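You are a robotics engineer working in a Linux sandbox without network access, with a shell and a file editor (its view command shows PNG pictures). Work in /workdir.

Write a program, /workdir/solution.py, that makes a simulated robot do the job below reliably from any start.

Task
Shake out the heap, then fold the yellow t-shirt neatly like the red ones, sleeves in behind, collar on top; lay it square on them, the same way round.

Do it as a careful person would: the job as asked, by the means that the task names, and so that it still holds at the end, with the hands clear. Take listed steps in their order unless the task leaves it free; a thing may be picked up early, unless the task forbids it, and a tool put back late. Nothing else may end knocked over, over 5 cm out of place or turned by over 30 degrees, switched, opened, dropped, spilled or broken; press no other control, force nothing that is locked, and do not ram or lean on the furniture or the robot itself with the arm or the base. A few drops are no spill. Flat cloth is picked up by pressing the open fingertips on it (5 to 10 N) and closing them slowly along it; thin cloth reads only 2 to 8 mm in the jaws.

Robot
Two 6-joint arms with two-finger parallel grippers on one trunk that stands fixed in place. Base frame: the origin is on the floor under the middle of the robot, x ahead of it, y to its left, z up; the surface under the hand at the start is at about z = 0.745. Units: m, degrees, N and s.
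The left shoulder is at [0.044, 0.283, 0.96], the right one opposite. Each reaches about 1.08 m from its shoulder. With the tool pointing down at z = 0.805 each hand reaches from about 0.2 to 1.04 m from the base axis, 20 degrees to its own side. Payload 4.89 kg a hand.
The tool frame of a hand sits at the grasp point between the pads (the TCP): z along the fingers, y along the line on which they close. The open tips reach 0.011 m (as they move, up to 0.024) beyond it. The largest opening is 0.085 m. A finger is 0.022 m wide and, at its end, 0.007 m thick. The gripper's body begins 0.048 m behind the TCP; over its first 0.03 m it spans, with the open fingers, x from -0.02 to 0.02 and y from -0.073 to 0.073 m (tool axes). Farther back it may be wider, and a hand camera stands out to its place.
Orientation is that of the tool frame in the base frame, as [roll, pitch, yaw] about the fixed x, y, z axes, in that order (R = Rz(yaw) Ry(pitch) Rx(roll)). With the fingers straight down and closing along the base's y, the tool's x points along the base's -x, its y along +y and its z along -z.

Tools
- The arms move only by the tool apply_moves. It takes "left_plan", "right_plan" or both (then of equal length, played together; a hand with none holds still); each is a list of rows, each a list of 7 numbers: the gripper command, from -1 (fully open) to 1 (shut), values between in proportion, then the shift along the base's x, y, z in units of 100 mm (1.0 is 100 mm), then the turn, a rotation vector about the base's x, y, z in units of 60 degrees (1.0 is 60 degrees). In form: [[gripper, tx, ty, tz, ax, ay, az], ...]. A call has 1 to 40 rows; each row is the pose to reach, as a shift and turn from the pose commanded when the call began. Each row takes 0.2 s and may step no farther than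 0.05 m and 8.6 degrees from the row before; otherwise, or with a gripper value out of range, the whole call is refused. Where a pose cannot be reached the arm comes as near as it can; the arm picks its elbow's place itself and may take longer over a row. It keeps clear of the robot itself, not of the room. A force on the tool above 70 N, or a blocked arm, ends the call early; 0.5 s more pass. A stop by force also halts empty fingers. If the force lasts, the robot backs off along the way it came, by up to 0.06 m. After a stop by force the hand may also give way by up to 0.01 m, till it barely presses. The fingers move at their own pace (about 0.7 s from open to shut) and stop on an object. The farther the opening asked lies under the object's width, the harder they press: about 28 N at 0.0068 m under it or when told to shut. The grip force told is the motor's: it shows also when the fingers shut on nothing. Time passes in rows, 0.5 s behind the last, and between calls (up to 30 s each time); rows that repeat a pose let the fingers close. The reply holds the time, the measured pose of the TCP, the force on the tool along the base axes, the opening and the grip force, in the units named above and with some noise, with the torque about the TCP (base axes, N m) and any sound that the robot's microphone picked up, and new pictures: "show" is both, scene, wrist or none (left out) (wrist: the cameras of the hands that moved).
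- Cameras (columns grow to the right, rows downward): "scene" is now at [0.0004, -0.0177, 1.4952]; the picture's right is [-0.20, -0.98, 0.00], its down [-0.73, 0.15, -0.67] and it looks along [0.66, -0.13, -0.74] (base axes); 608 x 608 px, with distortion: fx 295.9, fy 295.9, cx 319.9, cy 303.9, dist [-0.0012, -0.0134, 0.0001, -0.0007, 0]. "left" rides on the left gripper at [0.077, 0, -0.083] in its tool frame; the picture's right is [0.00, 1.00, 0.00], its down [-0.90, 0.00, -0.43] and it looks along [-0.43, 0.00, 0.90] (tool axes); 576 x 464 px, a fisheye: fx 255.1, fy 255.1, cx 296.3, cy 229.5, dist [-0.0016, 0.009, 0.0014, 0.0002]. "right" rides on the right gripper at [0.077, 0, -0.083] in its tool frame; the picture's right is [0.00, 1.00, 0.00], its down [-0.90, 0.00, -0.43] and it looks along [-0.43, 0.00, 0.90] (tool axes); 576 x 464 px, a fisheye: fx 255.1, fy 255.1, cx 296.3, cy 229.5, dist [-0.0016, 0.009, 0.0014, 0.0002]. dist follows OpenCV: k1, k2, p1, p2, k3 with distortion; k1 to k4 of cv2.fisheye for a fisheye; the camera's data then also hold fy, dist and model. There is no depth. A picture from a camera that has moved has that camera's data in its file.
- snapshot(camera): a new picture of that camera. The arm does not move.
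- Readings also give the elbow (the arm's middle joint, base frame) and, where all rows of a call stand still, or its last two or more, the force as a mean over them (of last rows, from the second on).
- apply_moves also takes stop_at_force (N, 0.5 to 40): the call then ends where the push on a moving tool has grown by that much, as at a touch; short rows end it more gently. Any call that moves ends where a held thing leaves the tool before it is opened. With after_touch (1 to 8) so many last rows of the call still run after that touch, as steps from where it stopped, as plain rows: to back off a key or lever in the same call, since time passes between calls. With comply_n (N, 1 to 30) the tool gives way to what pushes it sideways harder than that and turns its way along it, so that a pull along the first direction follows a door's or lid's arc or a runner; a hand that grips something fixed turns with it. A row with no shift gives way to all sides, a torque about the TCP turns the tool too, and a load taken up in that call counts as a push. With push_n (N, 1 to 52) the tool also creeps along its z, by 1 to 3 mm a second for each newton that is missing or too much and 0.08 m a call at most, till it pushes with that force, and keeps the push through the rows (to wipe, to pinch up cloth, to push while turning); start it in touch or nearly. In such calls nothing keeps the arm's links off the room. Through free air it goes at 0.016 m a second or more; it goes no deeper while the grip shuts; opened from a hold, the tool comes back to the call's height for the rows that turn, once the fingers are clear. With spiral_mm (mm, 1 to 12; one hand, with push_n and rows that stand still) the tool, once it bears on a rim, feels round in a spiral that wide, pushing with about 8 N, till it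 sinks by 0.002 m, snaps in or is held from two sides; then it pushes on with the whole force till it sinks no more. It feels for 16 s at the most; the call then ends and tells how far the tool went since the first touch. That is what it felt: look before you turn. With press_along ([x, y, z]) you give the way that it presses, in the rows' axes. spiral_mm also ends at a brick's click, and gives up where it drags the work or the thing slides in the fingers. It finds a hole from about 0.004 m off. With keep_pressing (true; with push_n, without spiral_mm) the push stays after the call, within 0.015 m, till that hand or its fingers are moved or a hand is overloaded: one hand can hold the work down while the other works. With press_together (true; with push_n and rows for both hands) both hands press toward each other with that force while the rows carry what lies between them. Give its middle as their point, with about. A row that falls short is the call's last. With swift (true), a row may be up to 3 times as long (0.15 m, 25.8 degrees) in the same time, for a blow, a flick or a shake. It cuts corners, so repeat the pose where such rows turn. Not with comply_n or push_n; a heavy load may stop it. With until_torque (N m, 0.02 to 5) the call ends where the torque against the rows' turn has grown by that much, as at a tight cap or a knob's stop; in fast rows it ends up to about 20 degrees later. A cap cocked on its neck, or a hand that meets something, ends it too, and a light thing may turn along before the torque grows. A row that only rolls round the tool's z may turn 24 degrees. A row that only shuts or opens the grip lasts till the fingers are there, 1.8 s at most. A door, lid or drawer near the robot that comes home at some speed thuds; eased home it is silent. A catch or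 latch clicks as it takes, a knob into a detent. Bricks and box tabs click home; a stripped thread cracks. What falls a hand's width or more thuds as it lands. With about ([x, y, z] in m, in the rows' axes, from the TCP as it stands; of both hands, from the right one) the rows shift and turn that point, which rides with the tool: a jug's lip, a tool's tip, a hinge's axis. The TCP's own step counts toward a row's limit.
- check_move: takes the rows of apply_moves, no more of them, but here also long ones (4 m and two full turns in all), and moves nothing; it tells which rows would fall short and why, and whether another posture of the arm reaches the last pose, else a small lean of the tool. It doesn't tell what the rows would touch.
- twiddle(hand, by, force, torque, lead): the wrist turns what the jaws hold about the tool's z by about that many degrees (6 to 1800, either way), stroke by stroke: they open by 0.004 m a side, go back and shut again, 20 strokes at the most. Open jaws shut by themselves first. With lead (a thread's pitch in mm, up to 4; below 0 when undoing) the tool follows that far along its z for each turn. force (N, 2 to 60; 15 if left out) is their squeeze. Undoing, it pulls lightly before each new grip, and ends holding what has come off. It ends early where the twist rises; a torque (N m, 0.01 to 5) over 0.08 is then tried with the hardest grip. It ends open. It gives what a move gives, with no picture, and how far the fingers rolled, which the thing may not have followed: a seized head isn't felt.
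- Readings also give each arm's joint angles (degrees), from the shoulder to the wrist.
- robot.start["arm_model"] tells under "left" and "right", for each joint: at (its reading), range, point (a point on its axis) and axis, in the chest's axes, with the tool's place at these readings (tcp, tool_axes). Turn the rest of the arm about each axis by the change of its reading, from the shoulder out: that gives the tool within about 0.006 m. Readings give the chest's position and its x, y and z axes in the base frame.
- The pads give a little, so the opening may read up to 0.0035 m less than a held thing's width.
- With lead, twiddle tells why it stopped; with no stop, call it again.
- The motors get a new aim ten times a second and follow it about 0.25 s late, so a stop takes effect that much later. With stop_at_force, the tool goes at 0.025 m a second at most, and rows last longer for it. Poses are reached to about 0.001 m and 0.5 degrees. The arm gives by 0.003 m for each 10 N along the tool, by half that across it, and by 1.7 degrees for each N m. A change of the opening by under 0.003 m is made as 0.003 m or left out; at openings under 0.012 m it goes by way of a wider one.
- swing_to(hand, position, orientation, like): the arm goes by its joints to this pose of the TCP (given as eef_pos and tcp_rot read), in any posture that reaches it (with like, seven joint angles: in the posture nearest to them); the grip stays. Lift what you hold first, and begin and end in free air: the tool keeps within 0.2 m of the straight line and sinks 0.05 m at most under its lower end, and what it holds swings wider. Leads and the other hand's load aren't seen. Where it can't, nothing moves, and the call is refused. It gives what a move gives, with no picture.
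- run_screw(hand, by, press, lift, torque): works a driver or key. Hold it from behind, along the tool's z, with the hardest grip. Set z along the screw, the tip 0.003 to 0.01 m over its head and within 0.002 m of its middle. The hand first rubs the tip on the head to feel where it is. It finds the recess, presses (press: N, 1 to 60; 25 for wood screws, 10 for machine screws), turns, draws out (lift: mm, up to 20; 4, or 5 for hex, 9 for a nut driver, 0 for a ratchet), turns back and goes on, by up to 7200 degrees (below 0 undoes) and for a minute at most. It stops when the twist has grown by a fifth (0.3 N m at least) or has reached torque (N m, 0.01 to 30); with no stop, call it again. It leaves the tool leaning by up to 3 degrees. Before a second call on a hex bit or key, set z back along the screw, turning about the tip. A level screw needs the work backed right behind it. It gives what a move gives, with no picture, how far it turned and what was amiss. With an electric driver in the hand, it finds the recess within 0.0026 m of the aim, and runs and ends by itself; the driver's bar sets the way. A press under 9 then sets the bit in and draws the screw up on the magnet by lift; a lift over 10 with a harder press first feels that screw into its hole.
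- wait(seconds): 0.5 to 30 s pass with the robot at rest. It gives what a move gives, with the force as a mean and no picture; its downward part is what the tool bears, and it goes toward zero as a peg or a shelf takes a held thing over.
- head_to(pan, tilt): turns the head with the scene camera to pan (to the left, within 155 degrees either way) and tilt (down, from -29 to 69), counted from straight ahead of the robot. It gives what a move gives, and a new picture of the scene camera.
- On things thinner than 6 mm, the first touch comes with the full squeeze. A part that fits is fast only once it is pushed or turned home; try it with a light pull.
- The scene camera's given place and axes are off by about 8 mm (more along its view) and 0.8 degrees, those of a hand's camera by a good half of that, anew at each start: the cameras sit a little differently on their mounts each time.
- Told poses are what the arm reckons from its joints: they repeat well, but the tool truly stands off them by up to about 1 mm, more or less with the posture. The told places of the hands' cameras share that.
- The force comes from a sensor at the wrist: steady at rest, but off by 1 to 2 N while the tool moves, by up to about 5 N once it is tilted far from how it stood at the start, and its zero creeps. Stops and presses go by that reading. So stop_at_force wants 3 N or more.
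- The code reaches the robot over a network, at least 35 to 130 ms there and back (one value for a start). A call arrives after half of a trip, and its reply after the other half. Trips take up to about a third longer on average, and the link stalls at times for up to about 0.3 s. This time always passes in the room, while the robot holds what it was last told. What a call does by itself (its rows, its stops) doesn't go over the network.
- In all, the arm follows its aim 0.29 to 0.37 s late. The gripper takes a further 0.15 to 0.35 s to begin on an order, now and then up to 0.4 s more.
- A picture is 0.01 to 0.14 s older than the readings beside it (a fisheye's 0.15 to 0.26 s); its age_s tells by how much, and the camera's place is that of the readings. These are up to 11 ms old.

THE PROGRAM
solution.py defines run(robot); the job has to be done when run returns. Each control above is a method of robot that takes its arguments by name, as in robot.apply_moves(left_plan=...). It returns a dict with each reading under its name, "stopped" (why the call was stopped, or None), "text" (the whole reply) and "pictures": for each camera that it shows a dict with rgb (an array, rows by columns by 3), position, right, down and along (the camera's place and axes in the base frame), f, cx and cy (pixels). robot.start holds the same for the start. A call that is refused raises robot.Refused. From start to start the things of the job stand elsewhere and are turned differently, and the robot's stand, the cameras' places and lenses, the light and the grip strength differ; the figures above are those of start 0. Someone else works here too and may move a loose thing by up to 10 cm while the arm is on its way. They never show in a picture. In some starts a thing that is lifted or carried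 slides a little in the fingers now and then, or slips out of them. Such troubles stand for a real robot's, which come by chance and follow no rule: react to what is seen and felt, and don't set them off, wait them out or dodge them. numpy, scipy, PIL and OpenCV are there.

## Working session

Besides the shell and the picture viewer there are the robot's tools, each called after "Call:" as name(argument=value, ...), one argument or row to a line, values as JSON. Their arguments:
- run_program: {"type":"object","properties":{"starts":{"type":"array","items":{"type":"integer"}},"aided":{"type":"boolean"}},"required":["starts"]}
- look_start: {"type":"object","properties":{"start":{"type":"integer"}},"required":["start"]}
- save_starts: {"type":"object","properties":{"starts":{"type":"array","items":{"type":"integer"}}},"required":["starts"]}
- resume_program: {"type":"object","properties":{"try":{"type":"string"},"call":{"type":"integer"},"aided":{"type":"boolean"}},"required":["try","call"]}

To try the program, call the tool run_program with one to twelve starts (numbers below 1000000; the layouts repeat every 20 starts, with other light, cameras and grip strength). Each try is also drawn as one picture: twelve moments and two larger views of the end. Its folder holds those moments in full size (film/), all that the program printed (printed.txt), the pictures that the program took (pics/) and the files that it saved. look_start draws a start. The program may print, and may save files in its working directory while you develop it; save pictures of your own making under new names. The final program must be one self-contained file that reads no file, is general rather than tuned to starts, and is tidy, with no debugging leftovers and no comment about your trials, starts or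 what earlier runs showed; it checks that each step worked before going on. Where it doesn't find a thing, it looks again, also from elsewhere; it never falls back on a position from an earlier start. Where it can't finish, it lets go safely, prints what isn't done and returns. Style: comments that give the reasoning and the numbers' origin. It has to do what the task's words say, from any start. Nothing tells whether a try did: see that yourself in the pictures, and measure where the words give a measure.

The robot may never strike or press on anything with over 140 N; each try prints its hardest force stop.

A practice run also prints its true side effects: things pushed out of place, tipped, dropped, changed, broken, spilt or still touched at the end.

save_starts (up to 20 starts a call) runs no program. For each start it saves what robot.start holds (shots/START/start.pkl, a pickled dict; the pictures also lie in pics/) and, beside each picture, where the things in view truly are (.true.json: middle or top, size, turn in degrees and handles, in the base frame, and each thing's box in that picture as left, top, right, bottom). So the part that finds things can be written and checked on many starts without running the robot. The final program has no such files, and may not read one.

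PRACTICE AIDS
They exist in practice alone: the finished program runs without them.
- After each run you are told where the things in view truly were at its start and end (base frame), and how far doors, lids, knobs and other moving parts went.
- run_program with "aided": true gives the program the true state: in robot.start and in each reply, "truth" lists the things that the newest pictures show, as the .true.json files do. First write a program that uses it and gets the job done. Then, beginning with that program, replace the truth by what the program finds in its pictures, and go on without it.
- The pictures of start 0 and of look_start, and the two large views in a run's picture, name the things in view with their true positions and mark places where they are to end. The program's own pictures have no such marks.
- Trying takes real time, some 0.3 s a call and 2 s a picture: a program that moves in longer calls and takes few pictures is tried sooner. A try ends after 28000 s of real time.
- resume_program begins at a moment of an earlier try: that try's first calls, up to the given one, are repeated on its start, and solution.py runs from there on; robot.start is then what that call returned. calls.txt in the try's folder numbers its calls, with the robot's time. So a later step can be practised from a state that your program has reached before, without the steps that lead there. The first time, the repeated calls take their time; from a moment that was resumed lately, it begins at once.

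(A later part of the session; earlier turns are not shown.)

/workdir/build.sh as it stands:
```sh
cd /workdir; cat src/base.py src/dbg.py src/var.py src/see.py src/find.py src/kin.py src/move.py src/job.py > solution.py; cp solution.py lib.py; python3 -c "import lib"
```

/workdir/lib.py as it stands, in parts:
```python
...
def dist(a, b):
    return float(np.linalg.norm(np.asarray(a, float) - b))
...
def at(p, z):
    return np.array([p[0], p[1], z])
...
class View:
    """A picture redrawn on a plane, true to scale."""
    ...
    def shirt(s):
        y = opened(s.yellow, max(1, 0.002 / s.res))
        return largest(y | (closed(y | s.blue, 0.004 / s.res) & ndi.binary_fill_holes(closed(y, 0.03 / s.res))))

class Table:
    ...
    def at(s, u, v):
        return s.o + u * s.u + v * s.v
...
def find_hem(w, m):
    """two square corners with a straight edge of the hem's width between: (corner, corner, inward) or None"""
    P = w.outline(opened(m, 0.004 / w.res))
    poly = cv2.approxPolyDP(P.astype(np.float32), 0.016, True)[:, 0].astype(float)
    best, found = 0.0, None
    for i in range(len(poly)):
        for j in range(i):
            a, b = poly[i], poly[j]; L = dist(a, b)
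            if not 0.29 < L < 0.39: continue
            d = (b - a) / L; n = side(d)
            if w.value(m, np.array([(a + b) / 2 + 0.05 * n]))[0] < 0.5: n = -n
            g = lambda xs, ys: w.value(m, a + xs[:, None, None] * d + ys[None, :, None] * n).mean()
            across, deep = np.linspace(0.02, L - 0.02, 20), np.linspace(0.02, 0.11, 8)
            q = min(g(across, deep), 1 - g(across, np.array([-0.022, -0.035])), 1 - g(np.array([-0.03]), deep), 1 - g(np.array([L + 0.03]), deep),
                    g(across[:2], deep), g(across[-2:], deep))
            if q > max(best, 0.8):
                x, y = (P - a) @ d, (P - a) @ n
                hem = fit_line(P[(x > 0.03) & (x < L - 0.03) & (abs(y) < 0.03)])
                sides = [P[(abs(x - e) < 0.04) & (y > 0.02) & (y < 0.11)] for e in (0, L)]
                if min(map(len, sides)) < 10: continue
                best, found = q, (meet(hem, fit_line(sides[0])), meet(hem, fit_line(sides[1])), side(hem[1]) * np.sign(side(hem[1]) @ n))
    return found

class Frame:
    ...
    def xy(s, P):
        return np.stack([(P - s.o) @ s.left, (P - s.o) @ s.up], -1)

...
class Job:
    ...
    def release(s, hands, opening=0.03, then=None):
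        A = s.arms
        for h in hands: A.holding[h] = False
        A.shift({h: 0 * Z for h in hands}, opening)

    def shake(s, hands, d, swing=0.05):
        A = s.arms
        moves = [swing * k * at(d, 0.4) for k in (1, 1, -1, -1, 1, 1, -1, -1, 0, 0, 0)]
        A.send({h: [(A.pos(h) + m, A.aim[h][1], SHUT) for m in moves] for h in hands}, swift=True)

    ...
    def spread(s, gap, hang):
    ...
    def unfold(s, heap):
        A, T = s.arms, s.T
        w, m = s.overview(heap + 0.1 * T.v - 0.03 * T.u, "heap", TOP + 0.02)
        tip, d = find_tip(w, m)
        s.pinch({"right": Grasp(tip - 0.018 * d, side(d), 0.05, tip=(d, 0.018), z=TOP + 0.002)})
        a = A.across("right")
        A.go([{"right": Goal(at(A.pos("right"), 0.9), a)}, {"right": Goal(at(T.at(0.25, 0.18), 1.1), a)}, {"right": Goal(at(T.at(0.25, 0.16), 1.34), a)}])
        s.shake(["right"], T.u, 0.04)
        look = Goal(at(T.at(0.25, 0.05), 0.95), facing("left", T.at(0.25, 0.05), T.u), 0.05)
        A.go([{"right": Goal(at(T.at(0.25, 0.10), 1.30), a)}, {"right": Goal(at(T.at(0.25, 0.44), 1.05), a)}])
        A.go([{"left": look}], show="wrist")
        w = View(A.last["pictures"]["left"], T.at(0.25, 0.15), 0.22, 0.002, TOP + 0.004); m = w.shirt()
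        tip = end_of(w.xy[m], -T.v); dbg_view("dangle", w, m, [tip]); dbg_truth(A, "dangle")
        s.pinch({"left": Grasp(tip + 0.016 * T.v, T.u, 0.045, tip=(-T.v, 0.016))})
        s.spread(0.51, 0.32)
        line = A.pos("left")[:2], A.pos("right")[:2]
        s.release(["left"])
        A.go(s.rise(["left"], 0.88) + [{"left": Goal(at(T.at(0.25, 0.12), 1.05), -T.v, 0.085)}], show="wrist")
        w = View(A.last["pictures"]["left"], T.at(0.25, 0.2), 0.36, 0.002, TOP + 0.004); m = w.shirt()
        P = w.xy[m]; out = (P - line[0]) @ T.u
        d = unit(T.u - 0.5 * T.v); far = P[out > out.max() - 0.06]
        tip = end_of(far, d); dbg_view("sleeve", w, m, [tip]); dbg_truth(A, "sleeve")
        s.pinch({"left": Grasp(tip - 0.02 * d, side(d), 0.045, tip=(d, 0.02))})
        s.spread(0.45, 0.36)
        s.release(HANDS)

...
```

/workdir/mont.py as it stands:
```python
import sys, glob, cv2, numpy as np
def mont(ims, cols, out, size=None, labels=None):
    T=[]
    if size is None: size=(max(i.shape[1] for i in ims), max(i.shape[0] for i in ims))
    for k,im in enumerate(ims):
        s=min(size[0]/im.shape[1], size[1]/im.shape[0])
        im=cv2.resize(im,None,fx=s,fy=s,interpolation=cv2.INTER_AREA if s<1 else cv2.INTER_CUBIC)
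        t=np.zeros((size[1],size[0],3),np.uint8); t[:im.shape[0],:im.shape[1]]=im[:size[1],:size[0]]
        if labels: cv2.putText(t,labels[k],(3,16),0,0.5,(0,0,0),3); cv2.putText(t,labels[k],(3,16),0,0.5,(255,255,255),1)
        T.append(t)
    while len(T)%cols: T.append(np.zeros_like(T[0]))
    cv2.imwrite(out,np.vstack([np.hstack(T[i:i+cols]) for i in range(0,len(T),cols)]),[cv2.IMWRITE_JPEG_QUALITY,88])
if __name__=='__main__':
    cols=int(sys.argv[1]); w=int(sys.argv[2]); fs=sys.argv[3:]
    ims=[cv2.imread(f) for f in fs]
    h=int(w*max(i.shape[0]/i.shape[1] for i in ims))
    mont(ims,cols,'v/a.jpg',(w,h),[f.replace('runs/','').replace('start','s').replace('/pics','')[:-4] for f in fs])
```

View /workdir/runs/008_start25/film.png

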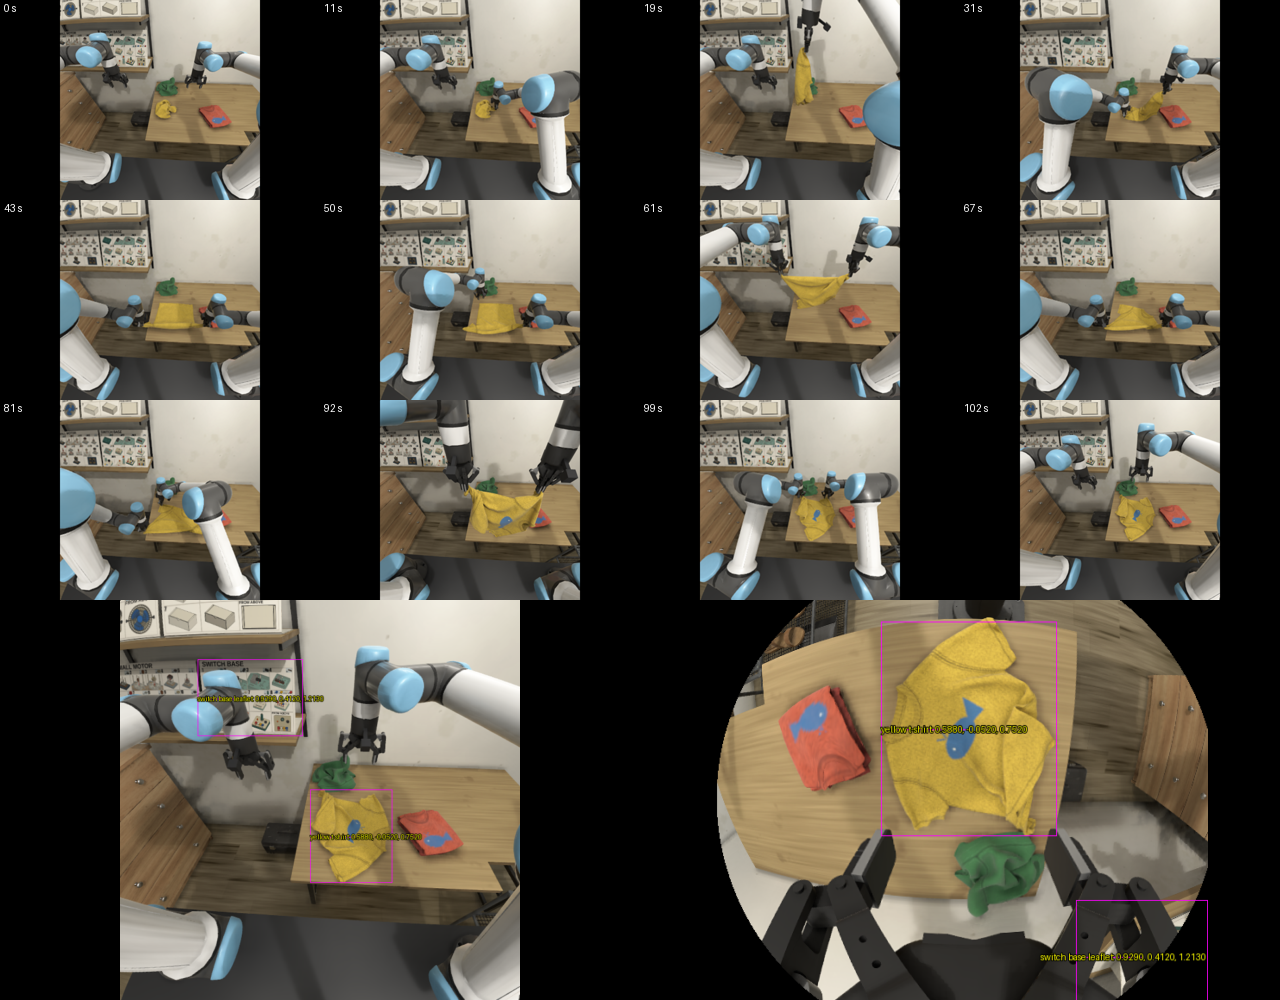

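```bash
cd /workdir && python3 - <<'E'
import re
s=open('src/job.py').read()
s=s.replace('''        moves = [swing * k * at(d, 0.4) for k in (1, 1, -1, -1, 1, 1, -1, -1, 0, 0, 0)]''','''        moves = [swing * k * at(d, 0.0) for k in (-2, -2, 0, 0, -2, -2, 0, 0, 0)]''')
s=s.replace('''        P = w.xy[m]; out = (P - line[0]) @ T.u
''','''        if find_hem(w, m) is not None:
            s.release(["right"]); return
        P = w.xy[m]; out = (P - line[0]) @ T.u
''')
s=s.replace("s.spread(0.51, 0.32)","s.spread(0.49, 0.36)")
open('src/job.py','w').write(s)
s=open('src/find.py').read()
s=s.replace("np.linspace(0.02, 0.11, 8)","np.linspace(0.02, 0.18, 12)").replace("(y > 0.02) & (y < 0.11)","(y > 0.02) & (y < 0.15)").replace("if q > max(best, 0.8)","if q > max(best, 0.9)")
open('src/find.py','w').write(s)
E
sh build.sh; cat geo.py | head -30; cat > t1.py <<'E'
from lib import *
import glob, json, geo
def load(p):
    c=json.load(open(p[:-4]+'.json')); c['rgb']=cv2.imread(p)[...,::-1].copy()
    for k in ('position','right','down','along'): c[k]=np.array(c[k])
    return c
if __name__=='__main__':
  for d in sorted(glob.glob('runs/008_*')):
    out=[]
    for p in sorted(glob.glob(d+'/pics/*_left.png')+glob.glob(d+'/pics/*_right.png')):
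        c=load(p)
        if c['position'][2]<1.08: continue
        w=View(c,c['position'][:2],0.5,0.002); m=w.shirt()
        if not m.any(): continue
        h=find_hem(w,m)
        out.append((p.split('/')[-1][:5], None if h is None else round(dist(h[0],h[1]),3)))
    print(d,out)
E
python3 t1.py
```

```text
import numpy as np, cv2, pickle, json
def project(cam, P):
    P=np.asarray(P,float); d=P-np.asarray(cam['position'])
    x=d@np.asarray(cam['right']); y=d@np.asarray(cam['down']); z=d@np.asarray(cam['along'])
    k=list(cam['dist'])
    if cam['model']=='fisheye':
        r=np.hypot(x,y)+1e-12; th=np.arctan2(r,z)
        td=th*(1+k[0]*th**2+k[1]*th**4+k[2]*th**6+k[3]*th**8)
        u=x/r*td; v=y/r*td; ok=th<1.12
    else:
        zz=np.maximum(z,1e-3); a=x/zz; b=y/zz; r2=a*a+b*b
        g=1+k[0]*r2+k[1]*r2**2+k[4]*r2**3
        u=a*g+2*k[2]*a*b+k[3]*(r2+2*a*a); v=b*g+k[2]*(r2+2*b*b)+2*k[3]*a*b; ok=(z>0.02)&(r2<2.6)
    return cam['f']*u+cam['cx'], cam['fy']*v+cam['cy'], ok
def ortho(cam, x0,x1,y0,y1,res=0.002,z=0.745):
    # rows: x from x1 down to x0; cols: y from y1 down to y0
    xs=np.arange(x1,x0,-res); ys=np.arange(y1,y0,-res)
    X,Y=np.meshgrid(xs,ys,indexing='ij')
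    u,v,ok=project(cam,np.stack([X,Y,np.full_like(X,z)],-1))
    u=np.where(ok,u,-10); 
    return cv2.remap(cam['rgb'],u.astype(np.float32),v.astype(np.float32),cv2.INTER_CUBIC)
def load(png):
    c=json.load(open(png[:-4]+'.json')); c['rgb']=cv2.imread(png)[...,::-1].copy(); return c
runs/008_start20 [('000_l', None), ('000_r', None), ('001_l', None), ('001_r', None), ('029_l', 0.361), ('043_l', None), ('043_r', None)]
runs/008_start22 [('000_l', None), ('000_r', None), ('001_l', None), ('001_r', None), ('029_l', 0.345), ('043_l', None), ('043_r', None)]
runs/008_start24 [('000_l', None), ('000_r', None), ('001_l', None), ('001_r', None), ('030_l', 0.361), ('045_l', None), ('045_r', None)]
runs/008_start25 [('000_l', None), ('000_r', None), ('001_l', None), ('001_r', None), ('028_l', 0.358), ('043_l', None), ('043_r', None), ('059_l', None), ('059_r', None)]
runs/008_start26 [('000_l', None), ('000_r', None), ('001_l', None), ('001_r', None), ('028_l', 0.372), ('042_l', None), ('042_r', None)]
runs/008_start27 [('000_l', None), ('000_r', None), ('001_l', None), ('001_r', None), ('029_l', 0.347), ('043_l', None), ('043_r', None)]
runs/008_start31 [('000_l', None), ('000_r', None), ('001_l', None), ('001_r', None), ('029_l', 0.342), ('043_l', None), ('043_r', None)]
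runs/008_start33 [('000_l', None), ('000_r', None), ('001_l', None), ('001_r', None), ('028_l', 0.354), ('042_l', None), ('042_r', None)]
runs/008_start34 [('000_l', None), ('000_r', None), ('001_l', None), ('001_r', None), ('029_l', 0.35), ('043_l', None), ('043_r', None), ('057_l', None), ('057_r', None)]
runs/008_start35 [('000_l', None), ('000_r', None), ('001_l', None), ('001_r', None)]
runs/008_start36 [('000_l', None), ('000_r', None), ('001_l', None), ('001_r', None)]
runs/008_start39 [('000_l', None), ('000_r', None), ('001_l', None), ('001_r', None), ('028_l', 0.356)]
```

Call:
run_program(
  starts=[25,27,26,20,31,33,34,39,22,24,36,35],
  aided=true,
)

```text
start 25: the program ran to its end; ended at 130 s after 56 calls; force stops 0; side effects: child tee is still touched; picture: runs/009_start25/film.png
truly, at the start (base frame, m): yellow t-shirt middle [0.602, 0.034, 0.777], its own corners (two of the hem, then the upper outer ends) [[0.575, 0.089, 0.746], [0.627, 0.044, 0.746], [0.605, -0.072, 0.748], [0.57, 0.003, 0.746]], the middle of its top edge [0.571, 0.016, 0.804], 18% lying open; folded red t-shirt middle [0.551, -0.432, 0.776], turned -72.0 degrees; folded red t-shirt middle [0.56, -0.419, 0.755], turned -74.0 degrees; switch base leaflet middle [0.929, 0.412, 1.213], turned -90.0 degrees
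truly, at the end (base frame, m): yellow t-shirt middle [0.405, -0.065, 0.758], its own corners (two of the hem, then the upper outer ends) [[0.303, -0.024, 0.777], [0.262, -0.097, 0.767], [0.42, -0.124, 0.757], [0.408, -0.038, 0.754]], the middle of its top edge [0.307, -0.057, 0.747], 25% lying open; folded red t-shirt middle [0.56, -0.419, 0.755], turned -74.0 degrees; folded red t-shirt middle [0.551, -0.432, 0.776], turned -72.0 degrees
setback: an arm fell short of its pose

start 27: the program ran to its end; ended at 71 s after 32 calls; force stops 0; side effects: none; picture: runs/009_start27/film.png
truly, at the start (base frame, m): yellow t-shirt middle [0.665, 0.096, 0.777], its own corners (two of the hem, then the upper outer ends) [[0.64, 0.151, 0.746], [0.691, 0.105, 0.746], [0.665, -0.011, 0.749], [0.632, 0.065, 0.746]], the middle of its top edge [0.634, 0.078, 0.804], 18% lying open; folded red t-shirt middle [0.611, -0.389, 0.776], turned -60.0 degrees; folded red t-shirt middle [0.617, -0.381, 0.755], turned -63.0 degrees
truly, at the end (base frame, m): yellow t-shirt middle [0.549, -0.011, 0.754], its own corners (two of the hem, then the upper outer ends) [[0.564, 0.265, 0.725], [0.518, 0.112, 0.757], [0.442, -0.219, 0.763], [0.636, 0.035, 0.746]], the middle of its top edge [0.627, -0.173, 0.747], 62% lying open; switch base leaflet middle [0.979, 0.462, 1.213], turned -90.0 degrees
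setback: no hem

start 26: the program ran to its end; ended at 141 s after 52 calls; force stops 0; side effects: none; picture: runs/009_start26/film.png
truly, at the start (base frame, m): yellow t-shirt middle [0.724, 0.041, 0.777], its own corners (two of the hem, then the upper outer ends) [[0.718, 0.102, 0.746], [0.751, 0.041, 0.746], [0.688, -0.059, 0.748], [0.682, 0.023, 0.746]], the middle of its top edge [0.688, 0.035, 0.804], 18% lying open; folded red t-shirt middle [0.67, -0.473, 0.776], turned -77.0 degrees
truly, at the end (base frame, m): yellow t-shirt middle [0.629, -0.061, 0.753], its own corners (two of the hem, then the upper outer ends) [[0.88, -0.028, 0.766], [0.875, -0.105, 0.764], [0.524, -0.103, 0.766], [0.52, -0.014, 0.769]], the middle of its top edge [0.41, -0.06, 0.747], 49% lying open; green shorts middle [1.051, 0.014, 0.776], its own corners (two of the hem, then the upper outer ends) [[1.088, -0.017, 0.746], [1.125, 0.08, 0.747], [0.934, 0.08, 0.747], [1.009, -0.039, 0.747]], the middle of its top edge [0.95, -0.072, 0.746], 22% lying open; folded red t-shirt middle [0.68, -0.46, 0.755], turned -79.0 degrees; folded red t-shirt middle [0.67, -0.473, 0.776], turned -77.0 degrees
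setback: stopped in row 17 (left hand): the arm was blocked (forearm on something outside); the commanded pose is now the measured one

start 20: the program ran to its end; ended at 129 s after 53 calls; force stops 0; side effects: none; picture: runs/009_start20/film.png
truly, at the start (base frame, m): yellow t-shirt middle [0.667, -0.001, 0.777], its own corners (two of the hem, then the upper outer ends) [[0.635, 0.05, 0.746], [0.692, 0.011, 0.746], [0.681, -0.107, 0.748], [0.639, -0.036, 0.746]], the middle of its top edge [0.639, -0.023, 0.804], 18% lying open; folded red t-shirt middle [0.543, -0.503, 0.776], turned -98.0 degrees; folded red t-shirt middle [0.553, -0.507, 0.755], turned -100.0 degrees
truly, at the end (base frame, m): yellow t-shirt middle [0.596, -0.1, 0.753], its own corners (two of the hem, then the upper outer ends) [[0.854, -0.071, 0.767], [0.836, -0.16, 0.771], [0.498, -0.156, 0.76], [0.484, -0.048, 0.755]], the middle of its top edge [0.376, -0.095, 0.747], 48% lying open; green shorts middle [1.001, -0.036, 0.776], its own corners (two of the hem, then the upper outer ends) [[1.038, -0.067, 0.746], [1.075, 0.03, 0.747], [0.884, 0.03, 0.747], [0.959, -0.089, 0.747]], the middle of its top edge [0.9, -0.122, 0.746], 22% lying open; folded red t-shirt middle [0.553, -0.507, 0.755], turned -100.0 degrees; folded red t-shirt middle [0.543, -0.503, 0.776], turned -98.0 degrees
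truly, parts that move: white mailer left inner wall turns from 90 (shut) to 0 (open) degrees: 0 at the start, 0 to 0 on the way, 0 at the end
setback: stopped in row 15 (left hand): the arm was blocked; the commanded pose is now the measured one

start 31: the program ran to its end; ended at 96 s after 36 calls; force stops 0; side effects: child tee is still touched; picture: runs/009_start31/film.png
truly, at the start (base frame, m): yellow t-shirt middle [0.69, 0.034, 0.777], its own corners (two of the hem, then the upper outer ends) [[0.649, 0.079, 0.746], [0.712, 0.05, 0.746], [0.722, -0.068, 0.749], [0.668, -0.006, 0.746]], the middle of its top edge [0.665, 0.008, 0.804], 18% lying open; folded red t-shirt middle [0.59, -0.472, 0.776], turned -81.0 degrees
truly, at the end (base frame, m): yellow t-shirt middle [0.617, -0.068, 0.75], its own corners (two of the hem, then the upper outer ends) [[0.873, 0.103, 0.747], [0.864, -0.233, 0.75], [0.532, -0.282, 0.753], [0.537, 0.104, 0.75]], the middle of its top edge [0.396, -0.067, 0.747], 92% lying open; folded red t-shirt middle [0.602, -0.461, 0.755], turned -84.0 degrees; folded red t-shirt middle [0.59, -0.472, 0.776], turned -81.0 degrees; green shorts middle [1.051, 0.014, 0.776], its own corners (two of the hem, then the upper outer ends) [[1.088, -0.017, 0.746], [1.125, 0.08, 0.747], [0.934, 0.08, 0.747], [1.009, -0.039, 0.747]], the middle of its top edge [0.95, -0.072, 0.746], 22% lying open
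setback: a pinch caught no cloth

start 33: the program ran to its end; ended at 173 s after 67 calls; force stops 0; side effects: none; picture: runs/009_start33/film.png
truly, at the start (base frame, m): yellow t-shirt middle [0.551, -0.036, 0.777], its own corners (two of the hem, then the upper outer ends) [[0.513, 0.012, 0.746], [0.574, -0.021, 0.746], [0.576, -0.14, 0.748], [0.526, -0.074, 0.746]], the middle of its top edge [0.524, -0.06, 0.804], 18% lying open; switch base leaflet middle [0.879, 0.362, 1.213], turned -90.0 degrees
truly, at the end (base frame, m): yellow t-shirt middle [0.405, -0.527, 0.803], its own corners (two of the hem, then the upper outer ends) [[0.514, -0.512, 0.801], [0.487, -0.592, 0.812], [0.411, -0.554, 0.804], [0.45, -0.485, 0.804]], the middle of its top edge [0.509, -0.557, 0.796], 25% lying open; folded red t-shirt middle [0.426, -0.532, 0.776], turned -98.0 degrees; folded red t-shirt middle [0.436, -0.536, 0.755], turned -101.0 degrees; switch base leaflet middle [0.879, 0.362, 1.213], turned -90.0 degrees

start 34: the program ran to its end; ended at 162 s after 64 calls; force stops 0; side effects: none; picture: runs/009_start34/film.png
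truly, at the start (base frame, m): yellow t-shirt middle [0.683, 0.228, 0.777], its own corners (two of the hem, then the upper outer ends) [[0.662, 0.285, 0.746], [0.709, 0.234, 0.746], [0.674, 0.121, 0.748], [0.647, 0.2, 0.746]], the middle of its top edge [0.65, 0.213, 0.804], 18% lying open; folded red t-shirt middle [0.619, -0.375, 0.776], turned -70.0 degrees; folded red t-shirt middle [0.628, -0.363, 0.755], turned -73.0 degrees; switch base leaflet middle [0.979, 0.562, 1.213], turned -90.0 degrees
truly, at the end (base frame, m): yellow t-shirt middle [0.646, -0.362, 0.811], its own corners (two of the hem, then the upper outer ends) [[0.64, -0.243, 0.781], [0.62, -0.319, 0.788], [0.74, -0.343, 0.782], [0.711, -0.263, 0.786]], the middle of its top edge [0.668, -0.368, 0.791], 23% lying open; folded red t-shirt middle [0.619, -0.375, 0.776], turned -70.0 degrees; folded red t-shirt middle [0.628, -0.363, 0.755], turned -73.0 degrees

start 39: the program ran to its end; ended at 121 s after 51 calls; force stops 0; side effects: none; picture: runs/009_start39/film.png
truly, at the start (base frame, m): yellow t-shirt middle [0.741, 0.004, 0.777], its own corners (two of the hem, then the upper outer ends) [[0.726, 0.063, 0.746], [0.768, 0.008, 0.746], [0.721, -0.101, 0.749], [0.703, -0.02, 0.746]], the middle of its top edge [0.706, -0.008, 0.804], 18% lying open; switch base leaflet middle [1.079, 0.362, 1.213], turned -90.0 degrees; folded red t-shirt middle [0.693, -0.485, 0.776], turned -77.0 degrees; folded red t-shirt middle [0.704, -0.472, 0.755], turned -80.0 degrees
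truly, at the end (base frame, m): yellow t-shirt middle [0.684, -0.113, 0.753], its own corners (two of the hem, then the upper outer ends) [[0.94, -0.093, 0.764], [0.925, -0.145, 0.767], [0.579, -0.17, 0.774], [0.615, -0.05, 0.767]], the middle of its top edge [0.47, -0.104, 0.749], 51% lying open; green shorts middle [1.101, -0.036, 0.776], its own corners (two of the hem, then the upper outer ends) [[1.138, -0.067, 0.746], [1.175, 0.03, 0.747], [0.984, 0.03, 0.747], [1.059, -0.089, 0.747]], the middle of its top edge [1.0, -0.122, 0.746], 22% lying open; folded red t-shirt middle [0.704, -0.472, 0.755], turned -80.0 degrees; folded red t-shirt middle [0.693, -0.485, 0.776], turned -77.0 degrees
setback: stopped in row 15 (left hand): the arm was blocked (forearm on something outside); the commanded pose is now the measured one

start 22: the program ran to its end; ended at 177 s after 65 calls; force stops 0; side effects: none; picture: runs/009_start22/film.png
truly, at the start (base frame, m): yellow t-shirt middle [0.743, -0.103, 0.777], its own corners (two of the hem, then the upper outer ends) [[0.712, -0.05, 0.746], [0.768, -0.091, 0.746], [0.753, -0.209, 0.749], [0.713, -0.137, 0.746]], the middle of its top edge [0.713, -0.123, 0.804], 18% lying open; folded red t-shirt middle [0.665, -0.529, 0.776], turned -116.0 degrees; folded red t-shirt middle [0.675, -0.525, 0.755], turned -118.0 degrees
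truly, at the end (base frame, m): yellow t-shirt middle [0.676, -0.544, 0.809], its own corners (two of the hem, then the upper outer ends) [[0.742, -0.492, 0.788], [0.728, -0.596, 0.789], [0.635, -0.597, 0.822], [0.792, -0.515, 0.788]], the middle of its top edge [0.729, -0.57, 0.813], 24% lying open; folded red t-shirt middle [0.665, -0.529, 0.776], turned -116.0 degrees; folded red t-shirt middle [0.675, -0.525, 0.755], turned -118.0 degrees

start 24: the program ran to its end; ended at 139 s after 57 calls; force stops 0; side effects: none; picture: runs/009_start24/film.png
truly, at the start (base frame, m): yellow t-shirt middle [0.601, -0.05, 0.777], its own corners (two of the hem, then the upper outer ends) [[0.591, 0.01, 0.746], [0.628, -0.048, 0.746], [0.574, -0.153, 0.748], [0.561, -0.072, 0.746]], the middle of its top edge [0.566, -0.059, 0.804], 18% lying open; switch base leaflet middle [0.879, 0.362, 1.213], turned -90.0 degrees
truly, at the end (base frame, m): yellow t-shirt middle [0.383, -0.105, 0.759], its own corners (two of the hem, then the upper outer ends) [[0.259, -0.047, 0.758], [0.259, -0.149, 0.751], [0.375, -0.15, 0.762], [0.384, -0.035, 0.753]], the middle of its top edge [0.267, -0.086, 0.747], 27% lying open
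setback: an arm fell short of its pose

start 36: the program ran to its end; ended at 92 s after 35 calls; force stops 0; side effects: none; picture: runs/009_start36/film.png
truly, at the start (base frame, m): yellow t-shirt middle [0.75, 0.051, 0.777], its own corners (two of the hem, then the upper outer ends) [[0.695, 0.077, 0.746], [0.764, 0.075, 0.746], [0.819, -0.03, 0.749], [0.745, 0.006, 0.746]], the middle of its top edge [0.738, 0.018, 0.804], 18% lying open; switch base leaflet middle [0.648, 0.524, 1.213], turned -45.0 degrees
truly, at the end (base frame, m): yellow t-shirt middle [0.706, -0.105, 0.749], its own corners (two of the hem, then the upper outer ends) [[0.763, 0.195, 0.747], [1.001, -0.037, 0.755], [0.771, -0.302, 0.746], [0.513, -0.069, 0.746]], the middle of its top edge [0.551, -0.26, 0.747], 93% lying open; folded red t-shirt middle [0.968, -0.348, 0.776], turned -26.0 degrees; folded red t-shirt middle [0.965, -0.333, 0.755], turned -28.0 degrees; green shorts middle [0.945, 0.258, 0.776], its own corners (two of the hem, then the upper outer ends) [[0.993, 0.263, 0.746], [0.951, 0.357, 0.747], [0.816, 0.222, 0.747], [0.954, 0.191, 0.747]], the middle of its top edge [0.935, 0.126, 0.746], 22% lying open
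truly, parts that move: white mailer left wall top turns from 90 (shut) to 0 (open) degrees: 0 at the start, 0 to 0 on the way, 0 at the end; white mailer left inner wall turns from 90 (shut) to 0 (open) degrees: 0 at the start, 0 to 0 on the way, 0 at the end
setback: an arm fell short of its pose

start 35: the program ran to its end; ended at 92 s after 36 calls; force stops 0; side effects: none; picture: runs/009_start35/film.png
truly, at the start (base frame, m): yellow t-shirt middle [0.744, -0.054, 0.777], its own corners (two of the hem, then the upper outer ends) [[0.708, -0.004, 0.746], [0.767, -0.041, 0.746], [0.763, -0.159, 0.749], [0.717, -0.091, 0.746]], the middle of its top edge [0.716, -0.077, 0.804], 18% lying open
truly, at the end (base frame, m): yellow t-shirt middle [0.681, -0.155, 0.75], its own corners (two of the hem, then the upper outer ends) [[0.937, 0.012, 0.748], [0.932, -0.315, 0.755], [0.57, -0.354, 0.75], [0.584, 0.009, 0.746]], the middle of its top edge [0.465, -0.155, 0.747], 92% lying open; green shorts middle [1.101, -0.086, 0.776], its own corners (two of the hem, then the upper outer ends) [[1.138, -0.117, 0.746], [1.175, -0.02, 0.747], [0.984, -0.02, 0.747], [1.059, -0.139, 0.747]], the middle of its top edge [1.0, -0.172, 0.746], 22% lying open; folded red t-shirt middle [0.687, -0.619, 0.776], turned -105.0 degrees; folded red t-shirt middle [0.697, -0.62, 0.755], turned -107.0 degrees
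setback: the cloth is not where it was
```

```bash
cd /workdir; python3 mont.py 6 280 runs/009_start*/d*_flat.png; cp v/a.jpg v/b.jpg; python3 - <<'E'
import glob,cv2
from mont import mont
ims=[];labs=[]
for d in sorted(glob.glob('runs/009_*')):
    if not glob.glob(d+'/d*_side1.png'): continue
    for n in ('side1','side2','half','end'):
        f=glob.glob(d+'/d*_%s.png'%n)
        if f:
            im=cv2.imread(f[0])
            if n!='end': im=im[50:370,90:330]
            ims.append(im); labs.append(d[-2:]+n)
mont(ims,7,'v/a.jpg',(240,320),labs)
E
```

```text
(no output)
```

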